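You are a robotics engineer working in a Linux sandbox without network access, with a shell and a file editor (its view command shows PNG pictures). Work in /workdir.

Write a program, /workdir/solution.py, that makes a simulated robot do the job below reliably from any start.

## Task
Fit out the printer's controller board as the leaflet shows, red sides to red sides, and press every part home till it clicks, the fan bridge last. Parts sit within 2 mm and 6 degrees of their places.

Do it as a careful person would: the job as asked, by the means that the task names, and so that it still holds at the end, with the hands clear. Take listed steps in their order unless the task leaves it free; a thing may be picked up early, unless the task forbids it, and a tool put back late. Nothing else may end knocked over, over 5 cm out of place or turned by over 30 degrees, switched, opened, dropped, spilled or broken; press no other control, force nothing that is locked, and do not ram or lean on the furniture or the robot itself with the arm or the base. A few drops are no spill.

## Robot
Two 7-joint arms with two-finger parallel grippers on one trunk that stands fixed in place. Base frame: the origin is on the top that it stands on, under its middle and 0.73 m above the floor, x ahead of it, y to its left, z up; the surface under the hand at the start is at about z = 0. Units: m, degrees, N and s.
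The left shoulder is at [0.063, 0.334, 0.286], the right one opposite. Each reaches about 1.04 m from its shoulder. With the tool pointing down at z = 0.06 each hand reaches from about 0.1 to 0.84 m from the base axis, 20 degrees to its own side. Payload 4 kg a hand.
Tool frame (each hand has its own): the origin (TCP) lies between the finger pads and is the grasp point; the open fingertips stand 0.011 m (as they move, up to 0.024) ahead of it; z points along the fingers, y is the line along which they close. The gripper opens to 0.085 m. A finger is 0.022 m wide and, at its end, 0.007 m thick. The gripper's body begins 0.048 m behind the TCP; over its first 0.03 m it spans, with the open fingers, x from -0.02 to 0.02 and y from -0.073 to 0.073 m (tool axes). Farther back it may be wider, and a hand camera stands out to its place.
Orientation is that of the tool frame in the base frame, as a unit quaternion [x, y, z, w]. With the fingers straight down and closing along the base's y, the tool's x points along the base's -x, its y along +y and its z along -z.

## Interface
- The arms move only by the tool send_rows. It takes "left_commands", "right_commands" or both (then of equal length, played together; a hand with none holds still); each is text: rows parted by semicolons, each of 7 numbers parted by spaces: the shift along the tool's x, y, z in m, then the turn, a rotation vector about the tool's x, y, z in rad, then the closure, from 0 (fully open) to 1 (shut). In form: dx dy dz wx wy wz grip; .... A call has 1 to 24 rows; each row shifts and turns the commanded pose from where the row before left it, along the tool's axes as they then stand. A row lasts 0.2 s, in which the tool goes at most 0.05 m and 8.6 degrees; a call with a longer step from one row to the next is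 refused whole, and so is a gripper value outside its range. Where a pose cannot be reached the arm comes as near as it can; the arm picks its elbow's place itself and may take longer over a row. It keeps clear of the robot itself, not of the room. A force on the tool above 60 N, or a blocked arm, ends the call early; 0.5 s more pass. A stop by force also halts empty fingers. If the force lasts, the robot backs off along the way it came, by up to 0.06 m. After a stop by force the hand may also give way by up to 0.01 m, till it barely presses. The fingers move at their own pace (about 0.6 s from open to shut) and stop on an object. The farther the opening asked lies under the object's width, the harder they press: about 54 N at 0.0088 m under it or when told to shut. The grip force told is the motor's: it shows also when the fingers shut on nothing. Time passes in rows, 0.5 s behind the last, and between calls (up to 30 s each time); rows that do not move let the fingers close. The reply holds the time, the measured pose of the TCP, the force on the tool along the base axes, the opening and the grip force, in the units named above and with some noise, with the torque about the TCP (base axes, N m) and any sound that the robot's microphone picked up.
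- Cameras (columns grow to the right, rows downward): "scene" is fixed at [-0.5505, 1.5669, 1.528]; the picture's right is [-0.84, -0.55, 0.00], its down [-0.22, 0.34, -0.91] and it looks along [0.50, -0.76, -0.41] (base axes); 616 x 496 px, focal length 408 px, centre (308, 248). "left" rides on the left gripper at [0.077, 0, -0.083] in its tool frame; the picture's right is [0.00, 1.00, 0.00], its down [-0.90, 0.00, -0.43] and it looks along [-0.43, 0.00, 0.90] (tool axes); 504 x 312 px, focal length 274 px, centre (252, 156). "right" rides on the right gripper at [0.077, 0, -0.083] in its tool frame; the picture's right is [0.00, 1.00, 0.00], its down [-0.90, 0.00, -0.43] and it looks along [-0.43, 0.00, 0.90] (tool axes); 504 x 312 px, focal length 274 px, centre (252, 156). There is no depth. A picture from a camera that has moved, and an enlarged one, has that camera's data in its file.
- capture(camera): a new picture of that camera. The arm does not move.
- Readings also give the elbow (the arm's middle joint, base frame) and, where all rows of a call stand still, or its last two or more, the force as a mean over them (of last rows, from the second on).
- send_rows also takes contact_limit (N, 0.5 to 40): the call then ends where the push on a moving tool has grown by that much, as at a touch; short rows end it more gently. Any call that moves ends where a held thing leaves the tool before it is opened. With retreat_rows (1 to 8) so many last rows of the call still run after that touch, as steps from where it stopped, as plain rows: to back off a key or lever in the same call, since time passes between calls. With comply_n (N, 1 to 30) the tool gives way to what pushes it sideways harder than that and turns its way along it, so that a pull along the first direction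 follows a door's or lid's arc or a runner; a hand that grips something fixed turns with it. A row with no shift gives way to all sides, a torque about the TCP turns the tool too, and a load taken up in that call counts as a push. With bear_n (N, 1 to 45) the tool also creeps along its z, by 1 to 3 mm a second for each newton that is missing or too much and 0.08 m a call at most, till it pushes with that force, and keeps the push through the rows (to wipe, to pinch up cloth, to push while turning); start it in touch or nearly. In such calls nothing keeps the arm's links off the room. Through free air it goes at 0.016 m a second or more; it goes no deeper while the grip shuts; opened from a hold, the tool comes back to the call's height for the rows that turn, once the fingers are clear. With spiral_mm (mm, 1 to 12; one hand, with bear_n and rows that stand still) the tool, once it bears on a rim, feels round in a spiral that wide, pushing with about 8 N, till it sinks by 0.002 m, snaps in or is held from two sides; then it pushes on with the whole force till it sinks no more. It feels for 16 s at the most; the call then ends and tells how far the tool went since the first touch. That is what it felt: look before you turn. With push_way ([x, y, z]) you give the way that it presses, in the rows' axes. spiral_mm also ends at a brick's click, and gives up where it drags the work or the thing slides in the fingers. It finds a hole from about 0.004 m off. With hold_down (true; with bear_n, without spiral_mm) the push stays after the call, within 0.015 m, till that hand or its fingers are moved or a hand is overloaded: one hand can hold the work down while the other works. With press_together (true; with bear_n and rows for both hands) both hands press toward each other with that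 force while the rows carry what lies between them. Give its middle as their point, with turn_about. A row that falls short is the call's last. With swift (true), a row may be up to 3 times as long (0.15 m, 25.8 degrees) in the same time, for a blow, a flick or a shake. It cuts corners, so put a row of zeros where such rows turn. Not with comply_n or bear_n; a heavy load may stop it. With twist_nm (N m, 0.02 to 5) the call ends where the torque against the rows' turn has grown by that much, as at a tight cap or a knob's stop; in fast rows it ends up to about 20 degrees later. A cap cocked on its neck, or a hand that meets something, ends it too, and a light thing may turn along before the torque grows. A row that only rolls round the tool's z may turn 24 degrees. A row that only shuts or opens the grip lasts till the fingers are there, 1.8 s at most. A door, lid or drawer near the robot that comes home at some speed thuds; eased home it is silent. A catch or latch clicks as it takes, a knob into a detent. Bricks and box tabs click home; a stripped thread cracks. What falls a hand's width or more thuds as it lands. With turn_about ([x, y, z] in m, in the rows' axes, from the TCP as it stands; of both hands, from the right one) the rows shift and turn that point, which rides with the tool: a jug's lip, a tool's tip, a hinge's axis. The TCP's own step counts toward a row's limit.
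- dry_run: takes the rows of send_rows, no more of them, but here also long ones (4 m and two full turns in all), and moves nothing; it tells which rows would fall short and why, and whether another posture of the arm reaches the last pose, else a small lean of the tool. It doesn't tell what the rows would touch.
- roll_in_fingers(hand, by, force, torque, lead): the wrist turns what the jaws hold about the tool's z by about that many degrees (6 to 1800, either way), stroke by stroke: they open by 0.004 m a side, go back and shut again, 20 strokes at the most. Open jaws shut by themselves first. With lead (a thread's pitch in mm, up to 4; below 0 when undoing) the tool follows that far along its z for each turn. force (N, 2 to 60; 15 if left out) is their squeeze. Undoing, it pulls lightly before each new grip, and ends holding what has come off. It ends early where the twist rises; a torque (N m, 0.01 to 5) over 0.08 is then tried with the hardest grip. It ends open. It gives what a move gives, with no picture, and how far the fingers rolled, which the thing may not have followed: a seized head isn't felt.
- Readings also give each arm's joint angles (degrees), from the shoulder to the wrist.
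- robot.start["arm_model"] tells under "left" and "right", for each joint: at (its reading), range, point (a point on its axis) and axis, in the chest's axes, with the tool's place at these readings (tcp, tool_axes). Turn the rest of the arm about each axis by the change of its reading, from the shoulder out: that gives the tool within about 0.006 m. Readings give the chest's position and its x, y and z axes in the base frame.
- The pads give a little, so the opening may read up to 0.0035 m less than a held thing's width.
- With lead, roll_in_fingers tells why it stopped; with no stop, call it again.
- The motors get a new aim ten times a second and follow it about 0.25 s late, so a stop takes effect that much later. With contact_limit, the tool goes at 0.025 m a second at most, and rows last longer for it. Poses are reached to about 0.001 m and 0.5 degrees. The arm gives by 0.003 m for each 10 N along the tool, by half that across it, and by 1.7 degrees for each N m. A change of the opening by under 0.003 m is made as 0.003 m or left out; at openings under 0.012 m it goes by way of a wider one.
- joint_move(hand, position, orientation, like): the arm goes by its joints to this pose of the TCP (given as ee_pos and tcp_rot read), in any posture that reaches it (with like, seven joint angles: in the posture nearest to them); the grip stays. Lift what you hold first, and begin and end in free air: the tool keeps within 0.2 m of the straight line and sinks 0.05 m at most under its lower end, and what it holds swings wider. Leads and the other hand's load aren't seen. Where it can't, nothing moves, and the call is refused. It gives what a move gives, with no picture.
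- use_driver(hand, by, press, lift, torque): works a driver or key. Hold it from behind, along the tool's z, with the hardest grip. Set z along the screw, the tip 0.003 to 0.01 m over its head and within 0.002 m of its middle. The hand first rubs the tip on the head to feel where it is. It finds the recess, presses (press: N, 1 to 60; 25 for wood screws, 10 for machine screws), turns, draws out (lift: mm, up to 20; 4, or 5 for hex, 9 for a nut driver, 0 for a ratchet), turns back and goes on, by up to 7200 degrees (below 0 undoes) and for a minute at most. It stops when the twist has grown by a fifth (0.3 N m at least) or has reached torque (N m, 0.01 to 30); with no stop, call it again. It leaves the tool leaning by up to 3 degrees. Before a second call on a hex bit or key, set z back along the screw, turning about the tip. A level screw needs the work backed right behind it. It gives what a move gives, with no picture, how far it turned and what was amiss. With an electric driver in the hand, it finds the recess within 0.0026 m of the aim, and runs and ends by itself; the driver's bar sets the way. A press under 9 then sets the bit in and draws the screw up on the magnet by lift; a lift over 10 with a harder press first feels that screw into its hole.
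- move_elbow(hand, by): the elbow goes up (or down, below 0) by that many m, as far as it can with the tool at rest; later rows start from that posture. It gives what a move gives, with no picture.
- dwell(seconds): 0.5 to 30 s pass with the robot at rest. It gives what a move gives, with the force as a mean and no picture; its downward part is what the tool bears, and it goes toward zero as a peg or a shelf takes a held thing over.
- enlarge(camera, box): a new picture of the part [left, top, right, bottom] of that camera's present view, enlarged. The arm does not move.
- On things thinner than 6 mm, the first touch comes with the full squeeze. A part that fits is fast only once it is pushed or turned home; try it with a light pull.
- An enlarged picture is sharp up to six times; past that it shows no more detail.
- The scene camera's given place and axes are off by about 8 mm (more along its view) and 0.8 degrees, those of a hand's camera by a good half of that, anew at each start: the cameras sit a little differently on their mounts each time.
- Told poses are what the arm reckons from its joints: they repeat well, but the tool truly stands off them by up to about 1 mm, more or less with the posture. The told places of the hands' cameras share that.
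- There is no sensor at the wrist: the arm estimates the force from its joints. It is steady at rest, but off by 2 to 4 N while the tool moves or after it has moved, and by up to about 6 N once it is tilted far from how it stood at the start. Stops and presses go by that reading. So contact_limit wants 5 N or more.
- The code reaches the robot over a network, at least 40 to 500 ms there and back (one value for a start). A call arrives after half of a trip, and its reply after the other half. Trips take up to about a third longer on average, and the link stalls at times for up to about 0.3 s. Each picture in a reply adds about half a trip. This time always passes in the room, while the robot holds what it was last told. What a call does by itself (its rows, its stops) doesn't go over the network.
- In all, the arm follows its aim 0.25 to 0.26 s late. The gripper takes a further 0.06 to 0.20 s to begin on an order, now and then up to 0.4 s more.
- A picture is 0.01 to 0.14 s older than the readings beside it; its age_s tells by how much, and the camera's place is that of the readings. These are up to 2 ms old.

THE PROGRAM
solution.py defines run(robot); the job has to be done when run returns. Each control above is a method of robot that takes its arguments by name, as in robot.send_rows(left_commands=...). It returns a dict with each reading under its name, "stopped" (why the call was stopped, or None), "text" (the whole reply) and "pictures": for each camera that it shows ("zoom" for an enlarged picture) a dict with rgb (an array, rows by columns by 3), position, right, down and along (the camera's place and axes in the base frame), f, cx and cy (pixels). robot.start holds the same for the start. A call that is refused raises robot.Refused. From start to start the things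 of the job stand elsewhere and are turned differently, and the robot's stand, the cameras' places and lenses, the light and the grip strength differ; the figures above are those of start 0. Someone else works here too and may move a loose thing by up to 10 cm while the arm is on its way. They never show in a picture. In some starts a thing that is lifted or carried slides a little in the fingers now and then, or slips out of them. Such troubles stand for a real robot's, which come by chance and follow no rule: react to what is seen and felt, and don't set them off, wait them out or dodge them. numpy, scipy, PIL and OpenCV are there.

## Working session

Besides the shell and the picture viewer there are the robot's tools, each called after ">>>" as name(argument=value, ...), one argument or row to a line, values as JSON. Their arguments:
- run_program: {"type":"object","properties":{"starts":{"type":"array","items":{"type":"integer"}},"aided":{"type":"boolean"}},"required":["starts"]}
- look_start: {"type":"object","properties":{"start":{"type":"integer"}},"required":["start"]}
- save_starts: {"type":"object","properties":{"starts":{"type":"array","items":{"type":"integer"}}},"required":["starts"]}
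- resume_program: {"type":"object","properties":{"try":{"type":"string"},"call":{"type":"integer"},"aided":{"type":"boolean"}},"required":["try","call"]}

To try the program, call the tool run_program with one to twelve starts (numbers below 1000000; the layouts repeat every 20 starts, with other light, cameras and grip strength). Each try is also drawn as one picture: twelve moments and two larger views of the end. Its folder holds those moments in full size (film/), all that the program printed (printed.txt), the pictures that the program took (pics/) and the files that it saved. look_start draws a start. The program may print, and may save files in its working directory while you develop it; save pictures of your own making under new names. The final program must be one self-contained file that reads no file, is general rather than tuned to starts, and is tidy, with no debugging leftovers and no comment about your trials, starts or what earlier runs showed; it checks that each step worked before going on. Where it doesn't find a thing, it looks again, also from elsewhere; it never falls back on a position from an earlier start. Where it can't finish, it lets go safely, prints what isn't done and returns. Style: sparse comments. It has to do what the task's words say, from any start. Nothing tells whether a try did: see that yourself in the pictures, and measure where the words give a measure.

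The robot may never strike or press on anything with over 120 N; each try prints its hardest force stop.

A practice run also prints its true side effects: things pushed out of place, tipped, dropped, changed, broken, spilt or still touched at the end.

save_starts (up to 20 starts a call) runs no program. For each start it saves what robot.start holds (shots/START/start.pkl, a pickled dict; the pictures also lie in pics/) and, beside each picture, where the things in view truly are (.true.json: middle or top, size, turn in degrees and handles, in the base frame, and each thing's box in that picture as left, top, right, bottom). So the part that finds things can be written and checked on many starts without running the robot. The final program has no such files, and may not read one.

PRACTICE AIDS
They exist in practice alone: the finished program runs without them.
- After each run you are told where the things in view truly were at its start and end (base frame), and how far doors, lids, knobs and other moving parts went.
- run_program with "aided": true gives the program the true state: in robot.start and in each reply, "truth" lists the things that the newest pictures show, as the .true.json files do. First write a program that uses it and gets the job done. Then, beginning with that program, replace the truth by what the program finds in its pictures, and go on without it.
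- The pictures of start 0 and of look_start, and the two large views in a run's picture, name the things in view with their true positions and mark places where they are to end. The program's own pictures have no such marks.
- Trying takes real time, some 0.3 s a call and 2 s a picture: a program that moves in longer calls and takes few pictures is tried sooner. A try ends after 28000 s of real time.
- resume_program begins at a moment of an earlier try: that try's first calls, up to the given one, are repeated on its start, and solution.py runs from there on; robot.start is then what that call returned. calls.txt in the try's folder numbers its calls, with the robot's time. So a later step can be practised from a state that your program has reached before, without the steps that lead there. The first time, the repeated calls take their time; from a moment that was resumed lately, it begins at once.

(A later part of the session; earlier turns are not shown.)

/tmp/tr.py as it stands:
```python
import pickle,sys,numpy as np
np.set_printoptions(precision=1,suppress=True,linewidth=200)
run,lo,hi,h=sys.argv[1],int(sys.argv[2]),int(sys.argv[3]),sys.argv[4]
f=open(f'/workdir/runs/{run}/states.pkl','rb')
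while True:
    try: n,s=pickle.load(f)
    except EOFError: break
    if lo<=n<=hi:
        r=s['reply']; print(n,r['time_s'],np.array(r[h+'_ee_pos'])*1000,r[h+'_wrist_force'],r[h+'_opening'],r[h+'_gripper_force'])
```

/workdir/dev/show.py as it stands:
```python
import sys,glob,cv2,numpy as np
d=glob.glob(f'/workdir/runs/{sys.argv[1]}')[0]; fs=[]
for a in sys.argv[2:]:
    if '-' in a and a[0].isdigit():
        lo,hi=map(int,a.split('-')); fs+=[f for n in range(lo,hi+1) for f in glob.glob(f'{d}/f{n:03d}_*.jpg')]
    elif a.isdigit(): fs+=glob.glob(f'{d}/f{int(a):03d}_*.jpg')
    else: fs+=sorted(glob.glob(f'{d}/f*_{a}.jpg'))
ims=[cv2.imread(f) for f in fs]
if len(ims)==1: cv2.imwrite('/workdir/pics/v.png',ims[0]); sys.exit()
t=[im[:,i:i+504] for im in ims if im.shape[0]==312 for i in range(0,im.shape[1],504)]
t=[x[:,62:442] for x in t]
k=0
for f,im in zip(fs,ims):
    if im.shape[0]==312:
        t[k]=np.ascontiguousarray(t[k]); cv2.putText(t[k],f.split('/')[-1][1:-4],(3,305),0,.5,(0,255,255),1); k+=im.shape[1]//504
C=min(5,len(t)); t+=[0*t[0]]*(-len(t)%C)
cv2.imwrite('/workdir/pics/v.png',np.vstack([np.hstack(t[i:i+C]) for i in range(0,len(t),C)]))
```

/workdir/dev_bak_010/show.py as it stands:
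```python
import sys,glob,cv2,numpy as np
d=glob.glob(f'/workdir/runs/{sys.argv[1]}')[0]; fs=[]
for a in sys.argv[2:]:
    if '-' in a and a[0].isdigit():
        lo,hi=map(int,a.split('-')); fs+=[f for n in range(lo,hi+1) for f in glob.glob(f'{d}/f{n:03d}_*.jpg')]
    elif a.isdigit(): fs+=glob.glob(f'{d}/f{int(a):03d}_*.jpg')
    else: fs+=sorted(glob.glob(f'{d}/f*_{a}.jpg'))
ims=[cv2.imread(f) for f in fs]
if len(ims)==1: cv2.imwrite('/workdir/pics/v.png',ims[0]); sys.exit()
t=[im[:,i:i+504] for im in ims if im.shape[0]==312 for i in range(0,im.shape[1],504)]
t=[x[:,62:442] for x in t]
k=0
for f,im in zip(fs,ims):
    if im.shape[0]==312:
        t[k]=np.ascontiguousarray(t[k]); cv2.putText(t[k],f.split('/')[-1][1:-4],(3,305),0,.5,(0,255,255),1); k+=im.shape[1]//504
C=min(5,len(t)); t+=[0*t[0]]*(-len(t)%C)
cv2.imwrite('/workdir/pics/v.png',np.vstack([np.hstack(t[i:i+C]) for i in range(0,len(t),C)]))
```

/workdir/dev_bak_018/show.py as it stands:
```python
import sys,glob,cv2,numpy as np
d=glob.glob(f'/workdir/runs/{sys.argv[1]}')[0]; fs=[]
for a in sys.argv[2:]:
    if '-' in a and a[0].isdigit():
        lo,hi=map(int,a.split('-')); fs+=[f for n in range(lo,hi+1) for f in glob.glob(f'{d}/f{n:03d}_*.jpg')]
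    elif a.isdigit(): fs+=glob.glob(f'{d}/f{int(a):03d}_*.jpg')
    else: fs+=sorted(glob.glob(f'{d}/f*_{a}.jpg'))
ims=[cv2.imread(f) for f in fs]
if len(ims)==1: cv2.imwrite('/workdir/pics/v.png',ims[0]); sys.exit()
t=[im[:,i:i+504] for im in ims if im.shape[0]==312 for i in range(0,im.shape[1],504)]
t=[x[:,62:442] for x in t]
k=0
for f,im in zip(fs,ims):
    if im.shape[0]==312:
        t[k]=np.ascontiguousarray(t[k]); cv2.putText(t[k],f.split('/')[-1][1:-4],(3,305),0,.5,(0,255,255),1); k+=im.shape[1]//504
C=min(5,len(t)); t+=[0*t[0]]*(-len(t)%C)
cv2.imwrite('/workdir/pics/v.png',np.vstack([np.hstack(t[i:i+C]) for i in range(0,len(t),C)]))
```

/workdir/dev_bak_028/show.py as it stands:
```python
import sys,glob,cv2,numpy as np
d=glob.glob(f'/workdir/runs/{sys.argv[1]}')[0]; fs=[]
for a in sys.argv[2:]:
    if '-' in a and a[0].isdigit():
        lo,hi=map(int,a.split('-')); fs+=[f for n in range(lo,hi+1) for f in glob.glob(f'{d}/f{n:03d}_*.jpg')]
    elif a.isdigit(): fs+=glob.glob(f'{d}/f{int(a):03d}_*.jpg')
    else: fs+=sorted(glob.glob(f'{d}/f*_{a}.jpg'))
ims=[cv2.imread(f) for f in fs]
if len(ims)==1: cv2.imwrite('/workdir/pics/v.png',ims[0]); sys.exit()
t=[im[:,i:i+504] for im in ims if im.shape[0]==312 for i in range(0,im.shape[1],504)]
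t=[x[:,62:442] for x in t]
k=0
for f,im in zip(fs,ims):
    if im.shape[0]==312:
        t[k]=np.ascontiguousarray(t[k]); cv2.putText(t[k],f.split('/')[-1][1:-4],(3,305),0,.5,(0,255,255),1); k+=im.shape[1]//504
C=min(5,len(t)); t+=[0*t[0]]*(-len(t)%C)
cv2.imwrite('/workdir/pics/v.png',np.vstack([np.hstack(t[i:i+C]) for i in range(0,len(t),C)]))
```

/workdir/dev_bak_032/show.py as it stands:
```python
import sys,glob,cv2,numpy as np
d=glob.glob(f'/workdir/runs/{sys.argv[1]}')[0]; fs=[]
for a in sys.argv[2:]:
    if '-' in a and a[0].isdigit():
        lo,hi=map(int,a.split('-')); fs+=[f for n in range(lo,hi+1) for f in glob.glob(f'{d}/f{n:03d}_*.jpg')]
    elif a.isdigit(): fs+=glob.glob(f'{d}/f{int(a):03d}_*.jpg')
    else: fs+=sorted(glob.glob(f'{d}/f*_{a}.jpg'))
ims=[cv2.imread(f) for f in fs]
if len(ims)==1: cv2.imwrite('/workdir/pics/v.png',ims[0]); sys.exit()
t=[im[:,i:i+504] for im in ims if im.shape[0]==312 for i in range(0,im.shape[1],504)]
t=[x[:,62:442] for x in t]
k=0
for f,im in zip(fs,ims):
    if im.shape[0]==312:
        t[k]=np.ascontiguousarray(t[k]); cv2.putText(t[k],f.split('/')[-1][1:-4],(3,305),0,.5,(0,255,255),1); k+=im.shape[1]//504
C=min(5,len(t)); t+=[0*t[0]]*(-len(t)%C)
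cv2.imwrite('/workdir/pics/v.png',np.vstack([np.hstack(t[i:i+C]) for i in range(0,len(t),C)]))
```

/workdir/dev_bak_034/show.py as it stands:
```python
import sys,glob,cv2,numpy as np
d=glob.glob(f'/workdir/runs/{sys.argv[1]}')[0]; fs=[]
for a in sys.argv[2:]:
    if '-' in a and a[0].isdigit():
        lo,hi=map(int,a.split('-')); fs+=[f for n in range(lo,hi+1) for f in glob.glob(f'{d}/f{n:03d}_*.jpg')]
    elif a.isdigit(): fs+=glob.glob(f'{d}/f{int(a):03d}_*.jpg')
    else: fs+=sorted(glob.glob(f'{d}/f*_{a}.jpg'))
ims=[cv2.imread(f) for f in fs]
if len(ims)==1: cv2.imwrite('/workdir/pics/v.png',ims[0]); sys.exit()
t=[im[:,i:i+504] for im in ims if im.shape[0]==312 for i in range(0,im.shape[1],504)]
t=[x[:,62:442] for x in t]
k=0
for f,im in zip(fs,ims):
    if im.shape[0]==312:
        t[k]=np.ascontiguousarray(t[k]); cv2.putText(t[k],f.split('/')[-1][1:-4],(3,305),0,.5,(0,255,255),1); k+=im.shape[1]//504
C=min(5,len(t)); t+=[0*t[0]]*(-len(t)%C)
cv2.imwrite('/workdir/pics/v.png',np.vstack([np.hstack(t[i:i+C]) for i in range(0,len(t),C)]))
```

```bash
cd /workdir; grep -n -i 'stopped' runs/034_start42/log.txt | grep -v 'contact$' | cut -c1-260 | head -20; ls runs/034_start42 | head -30; sed -n 93,200p runs/034_start42/log.txt | grep -vE 'holder [0-9]' | cut -c1-200
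```

```text
84:[327 670s]   reply send_rows {'contact_limit': 6} head pan, tilt: [45.6, 60.8] | stopped in row 6 (left hand): the force on the tool changed by as much as was asked; the commanded pose now lies on the row's line, as far along as the tool got
178:[877 1590s]   reply send_rows {'contact_limit': 7} head pan, tilt: [45.6, 60.8] | stopped in row 7 (left hand): the force on the tool changed by as much as was asked; the commanded pose now lies on the row's line, as far along as the tool got
363:[2359 3908s]   reply send_rows {'contact_limit': 6} head pan, tilt: [45.6, 60.8] | stopped in row 8 (left hand): the force on the tool changed by as much as was asked; the commanded pose now lies on the row's line, as far along as the tool got
425:[2670 4421s]   reply send_rows {'contact_limit': 6} head pan, tilt: [45.6, 60.8] | stopped in row 9 (right hand): the force on the tool changed by as much as was asked; the commanded pose now lies on the row's line, as far along as the tool got
434:[2697 4490s]   reply send_rows {'contact_limit': 6} head pan, tilt: [45.6, 60.8] | stopped in row 9 (right hand): the force on the tool changed by as much as was asked; the commanded pose now lies on the row's line, as far along as the tool got
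443:[2732 4564s]   reply send_rows {'contact_limit': 6} head pan, tilt: [45.6, 60.8] | stopped in row 9 (left hand): the force on the tool changed by as much as was asked; the commanded pose now lies on the row's line, as far along as the tool got
446:[2734 4567s]   reply send_rows {} head pan, tilt: [45.6, 60.8] | stopped in row 3 (left hand): the force on the tool passed its limit at 60 N (the readings are from after the stop); the commanded pose is now the measured one
453:[2767 4638s]   reply send_rows {'contact_limit': 6} head pan, tilt: [45.6, 60.8] | stopped in row 9 (left hand): the force on the tool changed by as much as was asked; the commanded pose now lies on the row's line, as far along as the tool got
493:[2908 4934s]   reply send_rows {'contact_limit': 6} head pan, tilt: [45.6, 60.8] | stopped in row 9 (left hand): the force on the tool changed by as much as was asked; the commanded pose now lies on the row's line, as far along as the tool got
520:[3003 5133s]   reply send_rows {'contact_limit': 6} head pan, tilt: [45.6, 60.8] | stopped in row 10 (left hand): the force on the tool changed by as much as was asked; the commanded pose now lies on the row's line, as far along as the tool got
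568:[3098 5323s]   reply send_rows {'contact_limit': 6} head pan, tilt: [45.6, 60.8] | stopped in row 10 (right hand): the force on the tool changed by as much as was asked; the commanded pose now lies on the row's line, as far along as the tool got
596:[3195 5537s]   reply send_rows {'contact_limit': 6} head pan, tilt: [45.6, 60.8] | stopped in row 9 (right hand): the force on the tool changed by as much as was asked; the commanded pose now lies on the row's line, as far along as the tool got
605:[3233 5611s]   reply send_rows {'contact_limit': 6} head pan, tilt: [45.6, 60.8] | stopped in row 9 (left hand): the force on the tool changed by as much as was asked; the commanded pose now lies on the row's line, as far along as the tool got
675:[3418 6008s]   reply joint_move {'hand': 'left'} head pan, tilt: [45.6, 60.8] | stopped (left hand): the held thing left the tool; the commanded pose is now the measured one
676:[3418 6008s] TROUBLE the left arm was stopped: stopped (left hand): the held thing left the tool; the commanded pose is now the measured one
805:[3962 7026s]   reply joint_move {'hand': 'left'} head pan, tilt: [45.6, 60.8] | stopped (left hand): the held thing left the tool; the commanded pose is now the measured one
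806:[3962 7026s] TROUBLE the left arm was stopped: stopped (left hand): the held thing left the tool; the commanded pose is now the measured one
1275:[5819 10473s]   reply send_rows {'contact_limit': 7} head pan, tilt: [45.6, 60.8] | stopped in row 5 (right hand): the force on the tool changed by as much as was asked; the commanded pose now lies on the row's line, as far along as the tool got
calls.txt
f001_survey.jpg
f002.pkl
f002_inspect.jpg
f003.pkl
f003_pick.jpg
f004.pkl
f004_held.jpg
f005_survey.jpg
f006.pkl
f006_inspect.jpg
f007.pkl
f007_pick.jpg
f008.pkl
f008_held.jpg
f009.pkl
f009_held.jpg
f010.pkl
f010_held.jpg
f011.pkl
f011_held.jpg
f012.pkl
f012_held.jpg
f013.pkl
f013_seated.jpg
f014.pkl
f014_inspect.jpg
f015.pkl
f015_pick.jpg
f016.pkl
[352 724s] DROP blue driver [0.353 0.284 0.095]
[354 727s] TROUBLE dropped on purpose
[384 782s] bridge 0.6746 [0.075 0.157 0.022] 0.6598
[431 838s] spot [0.383 0.331 0.013] green [1.   0.99 1.   1.  ] plug 0.8845 197.3049
[431 838s] spot [0.339 0.245 0.013] gold [0.86 0.87 0.97 0.97] gold driver 0.7176 89.7406
[431 838s] spot [0.161 0.007 0.005] red [0.98 0.98 0.14 0.94] red fuse 0.8491 124.4013
[431 838s] spot [0.241 0.279 0.013] blue [0.63 0.77 0.6  0.99] blue driver 0.7109 45.2753
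[431 838s] spot [0.285 0.393 0.021] gold [0.9  0.87 0.91] stick 0.816 87.5515
[431 838s] spot [0.213 0.191 0.021] blue [0.   0.01 0.97 0.98] blue fuse 0.7641 90.519
[431 838s] spot [0.155 0.147 0.013] red [0.47 0.51 0.44 0.48] relay 0.6469 152.7907
[431 838s] spot [ 0.223 -0.345  0.013] blue [0.71 0.7 ] blue fuse 0.6154 13.1585
[431 838s] spot [0.227 0.159 0.013] blue [0.   0.   0.41 0.67] blue fuse 0.413 6.2126
[431 838s] spot [ 0.227 -0.329  0.005] red [0.46 0.48] red fuse 0.4791 6.5667
[431 838s] spot [ 0.225 -0.335  0.021] purple [0.36 0.43] blue driver 0.3966 -9.7979
[431 838s] spot [ 0.227 -0.315  0.021] red [0.45 0.24] red fuse 0.4959 5.8385
[431 838s] spot [ 0.225 -0.349  0.005] purple [0.39 0.33] blue driver 0.1156 -6.9376
[431 838s] spot [0.333 0.003 0.021] gold [0.45 0.49 0.01 0.  ] relay 0.2658 -4.8556
[431 838s] #20 survey [('leaflet', [546, 161, 107], 20), ('leaflet', [548, -400, 107], 20), ('holder', [285, -16, 8], 0), ('holder', [229, 392, 8], 0), ('bridge', [76, 157, 22], 0), ('plug', [386, 335
[438 894s] #21 inspect blue driver 0.8 change [-2.205  0.667 -1.312  0.301  0.217  0.651]
[438 894s] plan blue driver [0.237 0.287 0.01 ] 4.7 right 0.0203 0.0293 14.0504 True
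[447 913s] #22 pick blue driver 0.77 change [ 0.4   -0.8    1.151 -0.162 -0.423 -0.08 ]
[452 922s] touched right False 0.0 -0.037
[453 924s] grip right 0.0203 0.0204 22.8 [-0.163 -0.94  -0.157]
[456 928s] #23 held blue driver 0.86 change [ 1.646  0.043  1.151 -0.591 -0.651 -0.298]
[456 928s] meeting 89 24
[465 950s] #24 held blue driver 0.76 change [ 0.288  0.426  1.727 -0.22  -0.979  0.048]
[470 960s] touched left False 0.0 0.0178
[471 961s] grip left 0.0139 0.014 59.2 [-0.35   0.159  0.112]
[476 967s] #25 held blue driver 0.73 change [ 0.325 -0.011  0.625  0.41  -0.47  -0.088]
[490 1004s] watch 270 72 0.3546
[492 1005s] register left 0.82 [-0.67  -1.626  4.533]
[493 1005s] register right 0.79 [-1.008 -0.567 -0.253]
[493 1005s] #26 held blue driver 0.65 change [ 0.343  0.222 -0.792 -0.464  1.019  0.008]
[498 1012s] register left 0.77 [-0.87  -1.595  4.624]
[499 1012s] register right 0.77 [-0.973 -0.699 -0.288]
[499 1012s] #27 held blue driver 0.74 change [-0.578  0.404 -0.188  0.131  1.564 -0.149]
[504 1019s] register left 0.77 [-0.641 -1.368  4.786]
[505 1019s] register right 0.77 [-0.985 -0.679 -0.254]
[505 1019s] #28 held blue driver 0.65 change [ 0.208  0.393 -0.144  0.524 -0.856 -0.111]
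[509 1026s] aligned blue driver left 
[509 1026s]   press [ 0.013 -0.417  8.617] [0. 0. 0.] 0
[510 1027s]   press [-0.087 -0.317  7.317] [ 1.7 -0.2  2.1] 0
[511 1029s]   press [ 0.113 -0.217  6.717] [-0.4 -1.   4.6] 0
[512 1030s]   press [ 0.413 -0.117  5.517] [ 0.2 -1.   6.3] 0
[513 1031s]   press [ 0.413 -0.117  5.517] [ 0.  -0.8  9.2] 0
[514 1032s]   press [ 0.413 -0.117  4.517] [ 0.4 -0.8 13.4] 0
[515 1034s]   press [ 0.613 -0.017  3.917] [-0.7 -0.6 17.3] 0
[516 1035s]   press [ 0.213 -0.117  3.217] [ 0.3 -0.4 20.3] 0
[517 1036s]   reply send_rows {} head pan, tilt: [45.6, 60.8] | heard: snap
[517 1036s]   press [ 0.413 -0.117  0.317] [-0.5 -0.7 17.5] 1
[518 1038s]   reply send_rows {} head pan, tilt: [45.6, 60.8]
[518 1038s]   press [ 0.313 -0.217  0.317] [-1.8  1.  22.9] 1
[519 1039s]   eased [ 0.413 -0.217  0.317] [ 0.5 -0.1  6.3]
[522 1042s] register left 0.77 [-0.665 -1.507  4.669]
[523 1042s] register right 0.77 [-0.992 -0.67  -0.154]
[523 1042s] #29 seated blue driver 0.81 change [-0.092  0.212 -0.046 -0.028  0.392  0.299]
[591 1158s] bridge 0.6889 [0.075 0.159 0.022] 0.671
[702 1263s] spot [0.381 0.333 0.013] green [1.   0.93 1.   1.   1.  ] plug 0.8174 177.1766
[702 1263s] spot [0.213 0.193 0.021] blue [0.98 0.86 0.   0.95 0.82 0.55 0.83] blue fuse 0.7455 71.8426
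[702 1263s] spot [0.163 0.011 0.005] red [0.18 0.91 0.9  0.97 0.93] red fuse 0.7943 99.7698
[702 1263s] spot [0.339 0.247 0.013] gold [0.63 0.78 0.76 0.9  0.92 0.7 ] gold driver 0.719 75.2143
[702 1263s] spot [0.283 0.391 0.032] gold [0.85 0.88 0.92 0.89 0.91] stick 0.8514 124.8169
[702 1263s] spot [0.153 0.147 0.013] red [0.46 0.56 0.76 0.85] relay 0.7681 168.8631
[702 1263s] #30 survey [('leaflet', [546, 161, 107], 20), ('leaflet', [548, -400, 107], 20), ('holder', [284, -15, 8], 0), ('holder', [229, 392, 8], 0), ('bridge', [76, 158, 23], 0), ('plug', [385, 33
[702 1263s] TROUBLE no blue driver is to be seen
[759 1384s] bridge 0.657 [0.075 0.159 0.022] 0.6487
[855 1487s] spot [0.285 0.393 0.032] gold [0.88 0.86 0.85 0.91 0.95 0.92] stick 0.7735 102.3441
[855 1487s] spot [0.157 0.007 0.005] red [0.91 0.96 0.93 0.98 0.33] red fuse 0.7452 92.4209
[855 1487s] spot [0.383 0.333 0.005] green [1.   1.   0.99 1.  ] plug 0.8057 172.9466
[855 1487s] spot [0.213 0.191 0.021] blue [0.24 0.1  0.97 0.97 0.97] blue fuse 0.7216 90.8553
[855 1487s] spot [0.339 0.247 0.013] gold [0.54 0.87 0.79 0.91] gold driver 0.5893 43.0549
[855 1487s] spot [0.171 0.161 0.013] gold [0.49 0.33 0.19 0.37] relay 0.6217 149.9408
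[855 1487s] spot [ 0.223 -0.345  0.013] blue [0.65] blue driver 0.7135 14.0907
[855 1487s] spot [0.101 0.589 0.032] red [0.   0.66] red fuse 0.3045 77.6651
[855 1487s] spot [0.115 0.589 0.032] red [0.   0.51] red fuse 0.2424 61.4435
[855 1487s] spot [ 0.281 -0.007  0.005] gold [0.51 0.45 0.17 0.03 0.19] relay 0.1731 -20.2956
[855 1487s] #31 survey [('leaflet', [546, 161, 107], 20), ('leaflet', [548, -400, 107], 20), ('holder', [229, 391, 8], 0), ('holder', [285, -16, 8], 0), ('bridge', [76, 158, 22], 0), ('plug', [385, 33
[864 1543s] #32 inspect blue driver 0.62 change [   0.483   -2.18    -2.057   -1.06   -10.886 -179.632]
[864 1543s] drag blue driver left [ 0.217 -0.311  0.036] 54.8637 [-0.007  0.039  0.   ]
[877 1590s]   reply send_rows {'contact_limit': 7} head pan, tilt: [45.6, 60.8] | stopped in row 7 (left hand): the force on the tool changed by as much as was asked; the commanded pose now lies on th
[878 1596s]   reply send_rows {'bear_n': 6, 'contact_limit': 15} head pan, tilt: [45.6, 60.8]
[893 1636s] #33 inspect blue driver 0.01 change [ 16.737   5.801   8.267 -33.771 -70.055  37.016]
[893 1636s] TROUBLE the blue driver is not where it was
[958 1749s] bridge 0.6452 [0.075 0.157 0.022] 0.6293
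[1065 1862s] spot [0.213 0.191 0.021] blue [0.93 0.89 0.91 0.96] blue fuse 0.7798 71.0303
[1065 1862s] spot [0.161 0.009 0.005] red [0.87 0.93 0.97 0.96 0.15] red fuse 0.7598 76.1281
[1065 1862s] spot [0.383 0.331 0.013] green [1.   0.99 1.   0.   1.  ] plug 0.6574 216.0242
[1065 1862s] spot [0.279 0.395 0.032] gold [0.87 0.92 0.91 0.93] stick 0.7888 159.2821
[1065 1862s] spot [0.155 0.141 0.013] red [0.06 0.83 0.35 0.44] relay 0.7362 185.8068
[1065 1862s] spot [0.347 0.243 0.005] gold [0.49 0.11 0.   0.08] gold driver 0.457 47.114
[1065 1862s] spot [0.233 0.119 0.013] blue [0.62 0.27 0.56 0.42 0.02] blue fuse 0.2989 5.7968
[1065 1862s] spot [0.331 0.245 0.021] gold [0.2  0.08 0.   0.04] gold driver 0.4489 41.8195
[1065 1862s] spot [0.299 0.375 0.032] gold [0.   0.   0.05 0.   0.21] stick 0.3326 -16.7677
[1065 1862s] spot [0.335 0.253 0.005] green [0.74 0.   0.   0.  ] gold driver 0.4852 58.8934
[1065 1862s] spot [0.317 0.257 0.032] gold [0.51 0.   0.   0.  ] relay 0.132 4.6411
[1065 1862s] spot [0.319 0.263 0.021] green [0.71 0.   0.   0.  ] gold driver 0.258 28.0464
[1065 1862s] #34 survey [('leaflet', [546, 161, 107], 20), ('leaflet', [548, -400, 107], 20), ('holder', [229, 391, 8], 0), ('holder', [285, -16, 8], 0), ('bridge', [76, 157, 22], 0), ('plug', [385, 3
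[1065 1862s] TROUBLE no blue driver is to be seen
```

```bash
cd /workdir; sed -n 418,500p runs/034_start42/log.txt | grep -vE 'holder [0-9]|spot' | sed 's/head pan, tilt: \[[^]]*\]//' | cut -c1-200; python3 /tmp/tr.py 034_start42 2728 2737 left
```

```text
[2641 4358s]   eased [ 0.116 -0.201  0.522] [ 0.2 -1.2  2.1]
[2644 4362s] register left 0.8 [-0.692  2.514  4.049]
[2645 4362s] register right 0.83 [-0.936 -0.215 -0.053]
[2645 4362s] #67 seated gold driver 0.78 change [ 0.166  0.215 -0.124  0.083 -0.674 -0.214]
[2661 4402s] #68 inspect red fuse 0.87 change [-1.226  3.29   0.451 -0.84   0.223 -0.041]
[2661 4402s] aside red fuse [0.159 0.01  0.001] 1.4471 right 0.0189 0.0279 2.5942
[2665 4412s] #69 pick red fuse 0.9 change [ 0.175 -0.603 -0.154  0.448  0.071 -0.16 ]
[2670 4421s]   reply send_rows {'contact_limit': 6}  | stopped in row 9 (right hand): the force on the tool changed by as much as was asked; the commanded pose now lies on the row's line, as far along
[2670 4421s] touched right True 0.005 -0.7886
[2671 4422s]   reply send_rows {} 
[2672 4424s] grip right 0.0189 0.0188 22.0 [ 0.315 -0.02  -0.009]
[2675 4428s] #70 held red fuse 0.73 change [ 0.108  0.14   0.138 -0.244 -0.363  0.082]
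[2676 4446s] lay red fuse right [ 0.143 -0.051  0.003]
[2688 4469s] #71 inspect red fuse 0.89 change [ -0.519   0.933   0.355  -0.021  -0.981 179.9  ]
[2688 4469s] aside red fuse [ 0.143 -0.05   0.002] 1.5509 right 0.0189 0.0279 3.4692
[2692 4481s] #72 pick red fuse 0.87 change [-0.224  0.093  0.274 -0.021  0.072 -0.182]
[2697 4490s]   reply send_rows {'contact_limit': 6}  | stopped in row 9 (right hand): the force on the tool changed by as much as was asked; the commanded pose now lies on the row's line, as far along
[2697 4490s] touched right True 0.005 -0.9198
[2698 4491s]   reply send_rows {} 
[2699 4493s] grip right 0.0189 0.0188 22.2 [ 0.645 -0.658  0.011]
[2702 4497s] #73 held red fuse 0.85 change [-0.184  0.032 -0.433  0.026  0.955  0.165]
[2703 4504s] lay red fuse right [ 0.147 -0.002  0.003]
[2715 4527s] #74 inspect red fuse 0.86 change [   0.328   -0.946    0.099    0.616   -0.878 -179.77 ]
[2715 4527s] plan red fuse [ 0.147 -0.001  0.002] 10.6 left 0.0182 0.0272 3.1594 True
[2727 4555s] #75 pick red fuse 0.71 change [-0.478 -1.291  0.669  1.149  0.257  0.427]
[2732 4564s]   reply send_rows {'contact_limit': 6}  | stopped in row 9 (left hand): the force on the tool changed by as much as was asked; the commanded pose now lies on the row's line, as far along 
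[2732 4564s] touched left True 0.005 -1.8041
[2733 4565s]   reply send_rows {} 
[2734 4567s]   reply send_rows {}  | stopped in row 3 (left hand): the force on the tool passed its limit at 60 N (the readings are from after the stop); the commanded pose is now the measured one
[2734 4567s] grip left 0.0182 0.0137 0.1 [ 0.603 -0.21  -1.324]
[2735 4568s]   reply send_rows {} 
[2736 4570s] TROUBLE the left hand did not get hold of the red fuse
[2749 4601s] #76 inspect red fuse 0.88 change [-2.446  1.437 -1.062 -1.065  0.701 -0.462]
[2749 4601s] plan red fuse [0.145 0.001 0.002] 14.6 left 0.0182 0.0272 3.2409 True
[2762 4630s] #77 pick red fuse 0.72 change [-0.511 -0.631  0.312 -0.465  0.139  0.093]
[2767 4638s]   reply send_rows {'contact_limit': 6}  | stopped in row 9 (left hand): the force on the tool changed by as much as was asked; the commanded pose now lies on the row's line, as far along 
[2767 4638s] touched left True 0.005 -1.2753
[2768 4640s]   reply send_rows {} 
[2769 4641s] grip left 0.0182 0.0185 22.4 [-0.357  1.451  0.456]
[2772 4645s] #78 held red fuse 0.84 change [ 0.173 -2.682  0.751 -0.904 -0.212  0.052]
[2772 4645s] meeting 91 24
[2773 4653s] DROP red fuse [ 0.343 -0.177  0.136]
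[2774 4655s]   reply send_rows {}  | heard: thud
[2775 4656s]   reply dwell {} 
[2775 4656s] TROUBLE dropped on purpose
[2809 4728s] bridge 0.6909 [ 0.349 -0.123  0.022] 0.6701
[2854 4779s] #79 survey [('leaflet', [546, 161, 107], 20), ('leaflet', [548, -400, 107], 20), ('holder', [285, -16, 8], 0), ('holder', [229, 392, 8], 0), ('bridge', [348, -124, 21], 1), ('plug', [387,
[2860 4820s] #80 inspect red fuse 0.92 change [  -0.416   -0.244   -0.163    0.116    1.075 -179.955]
[2866 4834s] #81 inspect bridge 0.7 change [-0.358  0.586  0.221  0.376  0.131  0.045]
[2866 4834s] aside bridge [ 0.348 -0.124  0.021] 0.266 right 0.04 0.049 0.2033
[2870 4840s] #82 pick bridge 0.68 change [-0.008  0.193  0.32   0.157  0.015  0.031]
[2875 4849s] touched right False 0.0 0.3818
[2876 4851s] grip right 0.04 0.04 58.8 [-0.439 -0.271 -0.482]
[2879 4854s] #83 held bridge 0.71 change [ 0.018 -0.022  0.006  0.234 -0.077 -0.182]
[2880 4868s] lay bridge right [ 0.149 -0.062  0.022]
[2892 4894s] #84 inspect red fuse 0.91 change [-0.234 -0.38   0.437  2.643 -0.148 -1.241]
[2892 4894s] plan red fuse [ 0.329 -0.176  0.002] 10.6 left 0.0182 0.0272 3.2672 True
[2903 4925s] #85 pick red fuse 0.74 change [-0.657 -1.386  0.4    1.376 -0.3    0.369]
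[2908 4934s]   reply send_rows {'contact_limit': 6}  | stopped in row 9 (left hand): the force on the tool changed by as much as was asked; the commanded pose now lies on the row's line, as far along 
[2908 4934s] touched left True 0.005 -2.0033
[2909 4936s]   reply send_rows {} 
[2910 4937s] grip left 0.0182 0.0137 0.0 [-1.042 -1.972 -0.943]
[2912 4940s] TROUBLE the left hand did not get hold of the red fuse
[2945 5010s] bridge 0.6743 [ 0.149 -0.063  0.022] 0.6528
2728 4557.3 [138.7  -7.4  44.6] [0.6, -0.8, 3.8] 0.0277 0.1
2729 4558.6 [139.7  -8.2  44.8] [-1.0, -0.8, 1.4] 0.0277 0.1
2730 4559.9 [138.8  -8.2  44.5] [-0.2, -0.3, 2.8] 0.0277 0.0
2731 4561.2 [138.8  -8.1  44.4] [-0.2, -0.3, 2.8] 0.0277 0.1
2732 4563.8 [139.9  -7.4  24.8] [0.0, -0.3, 3.9] 0.0277 0.1
2733 4565.1 [139.8  -7.7  25.7] [0.6, -0.7, 3.7] 0.0277 0.1
2734 4566.7 [139.6  -7.8  27.9] [0.1, -0.6, 3.9] 0.0137 0.1
2735 4568.2 [139.5  -8.1  28.1] [-1.0, -1.0, 2.4] 0.0277 0.1
2736 4569.9 [138.   -9.4  85.1] [-1.4, -1.9, 2.1] 0.0277 0.1
2737 4572.6 [181.6 150.5 141.9] [0.5, -3.2, 1.8] 0.0277 0.1
```

```bash
cd /workdir; python3 dev/show.py 034_start42 74-78
```

```text
(no output)
```

View /workdir/pics/v.png

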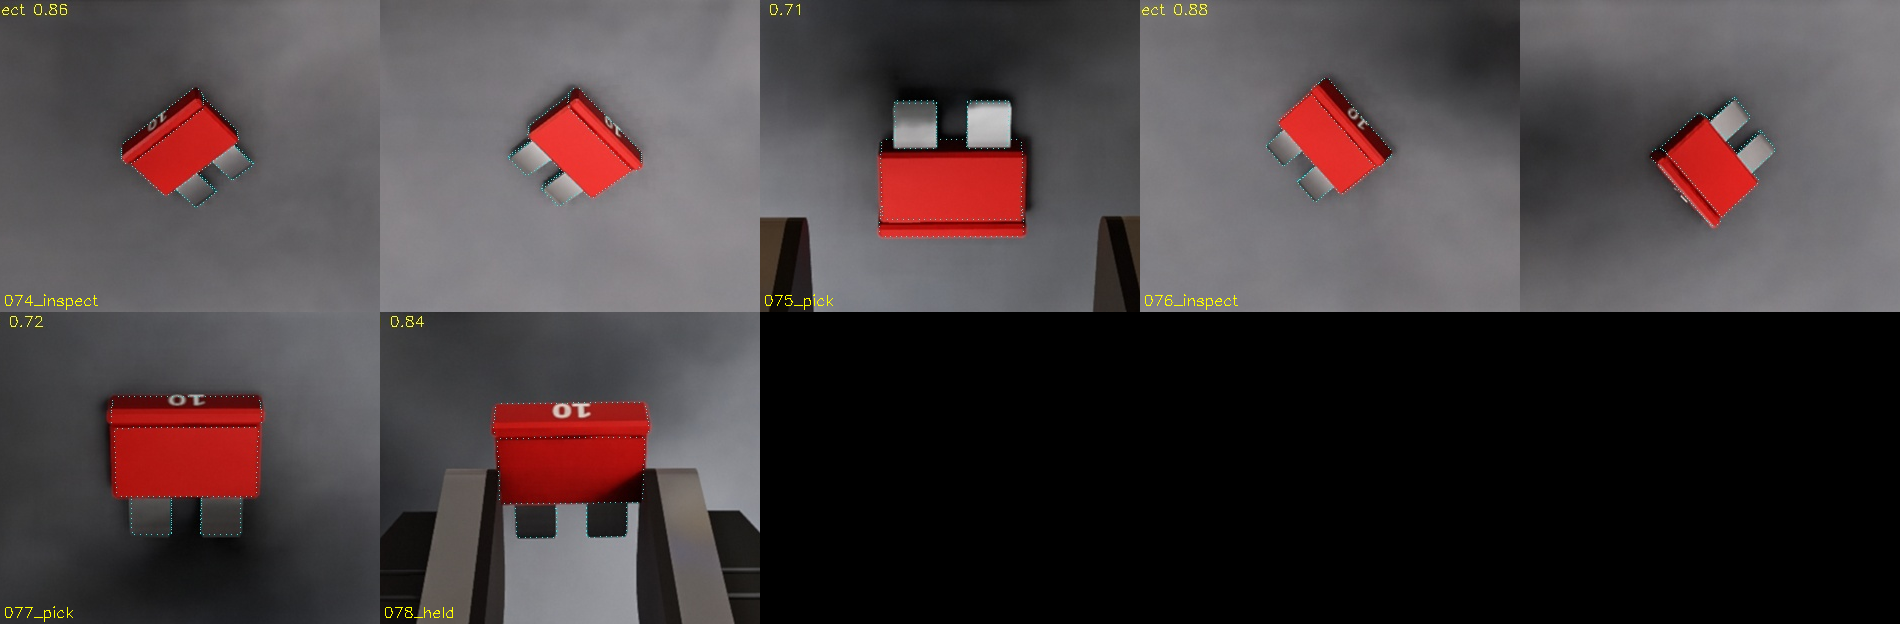

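```bash
cd /workdir; for r in runs/02[5-9]* runs/03*; do grep -E -A3 'touched (left|right) (True|False) 0.005' $r/log.txt | grep -E 'touched|grip ' | sed 's/^\[[^]]*\] //' | paste - - | sed "s|^|$(basename $r) |"; done | awk '{print}' | cut -c1-170; grep -c 'passed its limit' runs/02[5-9]*/log.txt runs/03*/log.txt | grep -v ':0'
```

```text
025_start17 touched right True 0.005 -0.9537	grip right 0.0124 0.0122 17.3 [-0.382 -0.402 -0.44 ]
025_start17 touched left True 0.005 -1.9412	grip left 0.0182 0.0184 17.2 [-0.121  0.471  1.148]
025_start17 touched right True 0.005 -1.5107	grip right 0.0182 0.0184 17.0 [-0.488 -0.641  0.517]
025_start17 touched right True 0.005 -1.1917	grip right 0.0182 0.0184 16.6 [-0.046 -0.242  0.199]
025_start2 touched right True 0.005 -0.8577	grip right 0.0189 0.0189 17.9 [0.106 0.249 0.335]
025_start2 touched left True 0.005 -1.5371	grip left 0.0182 0.0183 17.7 [-0.32   0.064  0.429]
025_start2 touched right True 0.005 -1.6299	grip right 0.0182 0.0189 17.5 [-0.442 -0.683  0.65 ]
025_start2 touched left True 0.005 -0.9076	grip left 0.0182 0.0183 17.1 [-0.976 -0.074  0.111]
025_start3 touched right True 0.005 -1.2938	grip right 0.0182 0.0184 20.9 [-0.49  -0.449  0.298]
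025_start3 touched right True 0.005 -1.1343	grip right 0.0189 0.0187 19.9 [-0.19  -0.41   0.126]
025_start3 touched right True 0.005 -0.5508	grip right 0.0182 0.0184 19.6 [-0.095 -0.152 -0.052]
025_start3 touched right True 0.005 -3.0666	grip right 0.0124 0.0127 20.3 [-0.141 -0.262  2.247]
025_start3 touched right True 0.005 -1.2659	grip right 0.0182 0.0184 20.1 [-0.065 -0.16   0.274]
025_start3 touched right True 0.005 -2.2412	grip right 0.0182 0.0184 19.4 [0.509 0.501 1.275]
025_start3 touched right True 0.005 -1.0648	grip right 0.0182 0.0184 20.2 [-0.67   0.073  0.25 ]
025_start3 touched right True 0.005 -1.6773	grip right 0.0182 0.0184 19.7 [0.104 1.067 0.968]
025_start3 touched right True 0.005 -1.2539	grip right 0.0189 0.018 16.3 [-0.429  0.225  0.41 ]
025_start3 touched right True 0.005 -1.295	grip right 0.0182 0.0184 20.2 [ 0.182 -0.572 -0.   ]
025_start5 touched right True 0.005 -0.9708	grip right 0.0182 0.0185 16.7 [ 0.294 -0.084 -0.343]
025_start5 touched left True 0.005 -0.5989	grip left 0.0189 0.0187 17.0 [0.182 0.388 0.005]
025_start5 touched left True 0.005 -0.306	grip left 0.0182 0.0185 20.9 [ 0.596 -0.635 -0.595]
025_start6 touched left True 0.005 -0.8141	grip left 0.0189 0.0186 16.2 [-0.229  0.368 -0.454]
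025_start6 touched left True 0.005 -1.1245	grip left 0.0189 0.0186 20.7 [ 0.045 -0.522  0.023]
025_start6 touched left True 0.005 -1.1635	grip left 0.0182 0.0182 16.4 [0.49  0.054 0.175]
025_start6 touched right True 0.005 -1.6591	grip right 0.0189 0.0186 16.3 [-1.368 -0.087  0.345]
025_start6 touched right True 0.005 -1.1106	grip right 0.0182 0.0182 16.4 [-0.126 -0.085  0.225]
027_start11 touched right True 0.005 -0.8573	grip right 0.0189 0.0189 17.7 [ 0.608 -0.24  -0.213]
027_start11 touched right True 0.005 -0.9506	grip right 0.0182 0.0147 0.6 [ 0.373  0.253 -2.279]
027_start11 touched left True 0.005 -1.5379	grip left 0.0182 0.0184 16.5 [-0.106 -1.027  0.449]
027_start11 touched right True 0.005 -1.4757	grip right 0.0182 0.0184 17.3 [ 0.291 -0.102  0.465]
027_start12 touched right True 0.005 -1.2572	grip right 0.0182 0.0183 19.5 [ 0.017 -0.47   0.466]
027_start12 touched left True 0.005 -0.9583	grip left 0.0182 0.0183 18.7 [ 0.041 -0.048 -0.34 ]
027_start12 touched left True 0.005 -0.8148	grip left 0.0182 0.0183 19.0 [ 0.619 -0.148 -0.187]
027_start2 touched right True 0.005 -1.1661	grip right 0.0189 0.0189 17.8 [0.506 0.275 0.163]
027_start2 touched left True 0.005 -1.7213	grip left 0.0182 0.0183 17.9 [ 0.454 -0.023  0.718]
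027_start2 touched right True 0.005 -1.2509	grip right 0.0182 0.0189 17.7 [ 0.126 -0.794  0.656]
027_start2 touched left True 0.005 -1.9759	grip left 0.0182 0.0183 17.3 [-0.553  0.022  0.977]
027_start7 touched left True 0.005 -1.0078	grip left 0.0189 0.0187 18.7 [ 0.035 -0.039 -0.179]
027_start7 touched left True 0.005 -1.4215	grip left 0.0182 0.0184 19.4 [0.509 0.047 0.421]
027_start7 touched right True 0.005 -2.004	grip right 0.0189 0.0187 19.9 [-0.152 -0.522  1.002]
027_start7 touched right True 0.005 -1.3303	grip right 0.0182 0.0184 19.3 [-0.804 -0.201  0.332]
027_start8 touched left True 0.005 -1.1557	grip left 0.0182 0.0184 18.7 [0.481 1.336 0.153]
027_start8 touched left False 0.005 -1.1516	grip left 0.0182 0.0184 19.5 [ 0.227 -0.763  0.362]
027_start9 touched right True 0.005 -0.638	grip right 0.0189 0.0187 19.7 [-0.102  0.131 -0.261]
027_start9 touched left True 0.005 -1.4118	grip left 0.0182 0.0185 19.2 [-0.025  0.713  0.42 ]
027_start9 touched right True 0.005 0.1964	grip right 0.0189 0.0187 19.7 [ 0.424  0.266 -1.081]
027_start9 touched left True 0.005 -1.3756	grip left 0.0182 0.0185 19.3 [ 0.072 -0.513  0.486]
028_start14 touched right True 0.005 -1.3054	grip right 0.0182 0.0185 20.0 [-0.034 -0.516  0.301]
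028_start14 touched right True 0.005 -1.4243	grip right 0.0182 0.0185 21.9 [ 1.059 -1.338  0.316]
028_start16 touched right True 0.005 -1.1545	grip right 0.0189 0.0187 17.1 [ 0.053 -0.408  0.354]
028_start16 touched left True 0.005 -1.7044	grip left 0.0182 0.0183 16.6 [ 0.464 -0.22   0.611]
028_start16 touched right True 0.005 -0.9898	grip right 0.0189 0.0187 16.9 [ 0.449 -0.002 -0.013]
028_start16 touched left True 0.005 -1.3333	grip left 0.0182 0.0183 16.6 [-0.047 -0.367  0.402]
028_start18 touched right True 0.005 -1.5539	grip right 0.0182 0.0183 20.3 [-0.065 -0.035  0.674]
028_start18 touched left True 0.005 -1.2977	grip left 0.0182 0.0183 19.5 [-0.101  0.272  0.324]
028_start18 touched right True 0.005 -1.7132	grip right 0.0182 0.0183 19.7 [0.199 0.425 0.91 ]
028_start24 touched left True 0.005 -2.1084	grip left 0.0182 0.0184 16.5 [-0.44   0.338  1.297]
028_start24 touched right True 0.005 0.1528	grip right 0.0189 0.0187 17.0 [-0.446 -0.197 -0.905]
028_start24 touched left True 0.005 -0.5054	grip left 0.0182 0.0184 16.7 [-0.889  0.249 -0.487]
028_start33 touched right True 0.005 -1.0255	grip right 0.0189 0.0188 18.1 [ 0.673 -0.111  0.221]
028_start33 touched right True 0.005 -1.4191	grip right 0.0182 0.0184 18.4 [0.582 0.088 0.5  ]
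028_start33 touched right True 0.005 -1.7616	grip right 0.0182 0.0184 18.4 [-0.205  1.1    1.152]
028_start33 touched left True 0.005 12.3206	touched right True 0.005 10.3897
028_start33 touched left True 0.005 11.3843	touched right True 0.005 12.5245
028_start33 touched left True 0.005 11.4985	touched right True 0.005 10.4982
028_start33 touched left True 0.005 11.4026	touched right True 0.005 12.7636
028_start33 touched left True 0.005 11.3773	touched right True 0.005 10.3356
028_start33 touched left True 0.005 11.1983	touched left True 0.005 11.5611
028_start33 touched left True 0.005 11.2178	touched right True 0.005 10.6438
028_start33 touched right True 0.005 12.2417	touched left True 0.005 5.2203
028_start33 touched left True 0.005 5.2751	touched right True 0.005 9.845
028_start33 touched right True 0.005 4.9971	touched right True 0.005 5.0013
028_start33 touched left True 0.005 6.3138	touched left True 0.005 12.0963
028_start33 touched right True 0.005 10.4828	
028_start39 touched right True 0.005 -1.9896	grip right 0.0182 0.0183 19.8 [-0.404 -0.173  0.893]
032_start16 touched right True 0.005 -1.3481	grip right 0.0189 0.0187 16.8 [-0.729 -0.032  0.142]
032_start16 touched left True 0.005 -1.9423	grip left 0.0182 0.0183 17.0 [0.202 0.558 0.929]
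032_start16 touched right True 0.005 -0.9475	grip right 0.0189 0.0187 16.5 [ 0.411 -0.437  0.544]
032_start16 touched left True 0.005 -1.0961	grip left 0.0182 0.0183 16.9 [-0.503 -0.094  0.196]
032_start21 touched left True 0.005 -0.7264	grip left 0.0182 0.0144 0.4 [-0.982 -0.982 -2.022]
032_start21 touched right True 0.005 -0.409	grip right 0.0189 0.0189 17.3 [-0.404  0.054 -0.672]
032_start21 touched left True 0.005 -1.0613	grip left 0.0182 0.0184 17.1 [-0.578 -0.143  0.172]
032_start21 touched right True 0.005 0.0599	grip right 0.0189 0.0189 17.5 [ 0.603 -0.577 -0.879]
032_start21 touched right True 0.005 -0.8555	grip right 0.0182 0.0184 17.2 [-0.307  0.906 -0.136]
032_start30 touched right True 0.005 -0.8342	grip right 0.0182 0.0185 20.0 [ 0.081 -0.1   -0.084]
032_start33 touched right True 0.005 -0.9952	grip right 0.0189 0.0188 18.6 [-0.094  0.053 -0.149]
032_start33 touched right True 0.005 -1.4867	grip right 0.0182 0.0184 18.0 [-0.498  0.239  0.491]
032_start33 touched right True 0.005 -1.2584	grip right 0.0182 0.0184 18.4 [-0.846  0.891  0.149]
032_start35 touched left True 0.005 -1.9627	grip left 0.0182 0.0183 20.6 [0.419 0.471 0.853]
032_start35 touched left True 0.005 -1.6876	grip left 0.0189 0.0188 16.8 [0.299 0.234 0.964]
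032_start35 touched left True 0.005 -1.0544	grip left 0.0182 0.0183 15.8 [ 0.351  0.477 -0.027]
032_start39 touched right True 0.005 -2.1589	grip right 0.0189 0.0188 20.6 [-0.08   0.678  0.843]
032_start39 touched right True 0.005 -2.6585	grip right 0.0182 0.0183 19.6 [0.114 0.245 1.559]
032_start39 touched right True 0.005 -1.7377	grip right 0.0182 0.0183 20.8 [ 0.487 -0.542  0.627]
033_start40 touched left True 0.005 -0.5708	grip left 0.0182 0.0183 17.7 [ 0.614 -0.904 -0.374]
033_start40 touched right True 0.005 -0.9664	grip right 0.0189 0.0187 17.7 [ 0.067 -0.625 -0.33 ]
033_start40 touched left True 0.005 -0.636	grip left 0.0182 0.0183 18.0 [ 1.332  0.828 -0.262]
033_start40 touched left True 0.005 -0.6419	grip left 0.0182 0.0183 18.1 [-0.687  0.476 -0.581]
033_start40 touched right True 0.005 -0.8963	grip right 0.0189 0.0187 18.6 [-0.419  0.386 -0.021]
033_start40 touched left True 0.005 -0.7555	grip left 0.0182 0.0183 17.8 [ 0.694 -0.801 -0.248]
033_start40 touched left True 0.005 -0.7506	grip left 0.0182 0.0183 17.8 [ 0.442 -0.06  -0.335]
033_start43 touched right True 0.005 -1.0868	grip right 0.0182 0.0185 15.8 [-0.018 -0.467  0.191]
033_start43 touched right True 0.005 -1.4285	grip right 0.0182 0.0185 15.6 [0.745 0.792 0.435]
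033_start43 touched right True 0.005 -2.0031	grip right 0.0182 0.0185 15.7 [0.091 0.351 1.01 ]
033_start43 touched left True 0.005 -0.824	grip left 0.0182 0.0185 15.9 [ 0.276  0.081 -0.298]
033_start43 touched left True 0.005 -0.7132	grip left 0.0182 0.0185 15.8 [ 0.31  -0.191 -0.381]
033_start43 touched right True 0.005 -2.0676	grip right 0.0159 0.016 16.6 [-0.2    0.128  1.266]
033_start46 touched left True 0.005 -1.1096	grip left 0.0189 0.0187 22.0 [-0.357 -0.564  0.012]
033_start46 touched left True 0.005 -1.7229	grip left 0.0182 0.0185 21.8 [-0.328  0.364  0.703]
033_start46 touched right True 0.005 -2.2395	grip right 0.0124 0.0123 21.4 [-0.571 -0.15   1.158]
033_start46 touched right True 0.005 -1.1254	grip right 0.0182 0.0185 21.6 [-0.331 -0.198  0.222]
033_start46 touched right True 0.005 -0.2744	grip right 0.0189 0.0187 22.4 [-0.592  0.375 -0.421]
033_start46 touched right False 0.005 -1.7781	grip right 0.0182 0.0185 22.6 [ 1.081 -0.079  0.557]
033_start55 touched left True 0.005 -0.8277	grip left 0.0182 0.0183 17.5 [-0.495 -0.306  0.031]
033_start55 touched left True 0.005 -1.5957	grip left 0.0182 0.0183 17.2 [-0.151  0.018  0.599]
033_start55 touched left True 0.005 -1.0534	grip left 0.0189 0.0188 17.5 [-0.728 -0.138  0.185]
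033_start55 touched left True 0.005 -0.2789	grip left 0.0182 0.0183 17.7 [-0.116  0.343 -0.824]
034_start42 touched right True 0.005 -0.7886	grip right 0.0189 0.0188 22.0 [ 0.315 -0.02  -0.009]
034_start42 touched right True 0.005 -0.9198	grip right 0.0189 0.0188 22.2 [ 0.645 -0.658  0.011]
034_start42 touched left True 0.005 -1.8041	grip left 0.0182 0.0137 0.1 [ 0.603 -0.21  -1.324]
034_start42 touched left True 0.005 -1.2753	grip left 0.0182 0.0185 22.4 [-0.357  1.451  0.456]
034_start42 touched left True 0.005 -2.0033	grip left 0.0182 0.0137 0.0 [-1.042 -1.972 -0.943]
034_start42 touched left True 0.005 -1.9882	grip left 0.0182 0.0185 21.6 [0.387 0.633 0.891]
034_start42 touched right True 0.005 -1.9552	grip right 0.0182 0.0185 22.1 [ 0.2   -0.383  0.941]
034_start42 touched right True 0.005 -2.0288	grip right 0.0124 0.0123 22.9 [0.274 0.529 1.287]
034_start42 touched left True 0.005 -1.3976	grip left 0.0182 0.0185 22.2 [0.598 0.006 0.391]
034_start45 touched right True 0.005 -1.2222	grip right 0.0182 0.0185 18.7 [0.119 0.028 0.523]
034_start45 touched right True 0.005 -0.9787	grip right 0.0189 0.0187 19.2 [-0.016 -0.007 -0.018]
034_start45 touched right True 0.005 -1.877	grip right 0.0182 0.0185 19.4 [0.344 0.94  0.965]
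034_start45 touched right True 0.005 -1.3986	grip right 0.0182 0.0185 18.6 [-0.748 -0.349  0.306]
034_start45 touched left True 0.005 -2.0184	grip left 0.0159 0.0161 18.2 [ 0.193 -1.175  1.015]
034_start47 touched left False 0.005 -1.7981	grip left 0.0182 0.0185 16.6 [-0.16   0.674  0.416]
034_start47 touched left True 0.005 -0.2337	grip left 0.0182 0.0185 17.6 [ 0.164 -0.322 -0.597]
034_start47 touched left True 0.005 -1.098	grip left 0.0182 0.0185 17.3 [-0.308 -0.51   0.002]
034_start47 touched right True 0.005 -1.5794	grip right 0.0182 0.0185 17.6 [-0.032  0.165  0.486]
034_start47 touched right True 0.005 -0.4297	grip right 0.0189 0.0189 17.1 [ 0.032 -0.945 -0.231]
034_start47 touched left True 0.005 -0.8008	grip left 0.0182 0.0185 16.2 [-0.332 -0.146  0.002]
034_start47 touched right True 0.005 -1.0731	grip right 0.0182 0.0185 17.4 [-0.423 -0.194  0.066]
034_start47 touched right True 0.005 -0.8754	grip right 0.0182 0.0185 17.3 [-0.232  0.748 -0.308]
034_start48 touched left True 0.005 -0.8593	grip left 0.0182 0.0185 19.4 [ 0.21  -0.13   0.049]
034_start48 touched right True 0.005 -0.7794	grip right 0.0189 0.0189 20.2 [-0.239  0.119 -0.092]
034_start48 touched left True 0.005 -1.057	grip left 0.0182 0.0185 19.2 [-0.008 -0.12  -0.022]
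034_start48 touched right True 0.005 -0.6864	grip right 0.0189 0.0189 19.9 [-0.602  0.119 -0.237]
034_start48 touched left True 0.005 -0.6361	grip left 0.0182 0.0185 18.6 [ 0.186  0.402 -0.58 ]
034_start48 touched left True 0.005 -1.3305	grip left 0.0182 0.0185 20.4 [-0.383  0.02   0.334]
034_start48 touched left True 0.005 -0.7755	grip left 0.0182 0.0185 19.5 [ 0.752  0.086 -0.127]
034_start48 touched right False 0.005 -2.7954	grip right 0.0159 0.0159 19.1 [-0.171 -0.939  1.798]
034_start48 touched right True 0.005 -1.2536	grip right 0.0159 0.0159 19.4 [ 0.08  -0.506  0.663]
034_start48 touched right True 0.005 -1.4228	grip right 0.0159 0.0159 19.6 [0.157 0.379 0.521]
034_start48 touched right True 0.005 -2.6701	grip right 0.0159 0.0159 19.8 [ 0.892 -0.529  1.671]
034_start48 touched right True 0.005 -2.054	grip right 0.0159 0.0159 19.6 [0.405 0.599 1.15 ]
runs/027_start11/log.txt:1
runs/034_start42/log.txt:1
```

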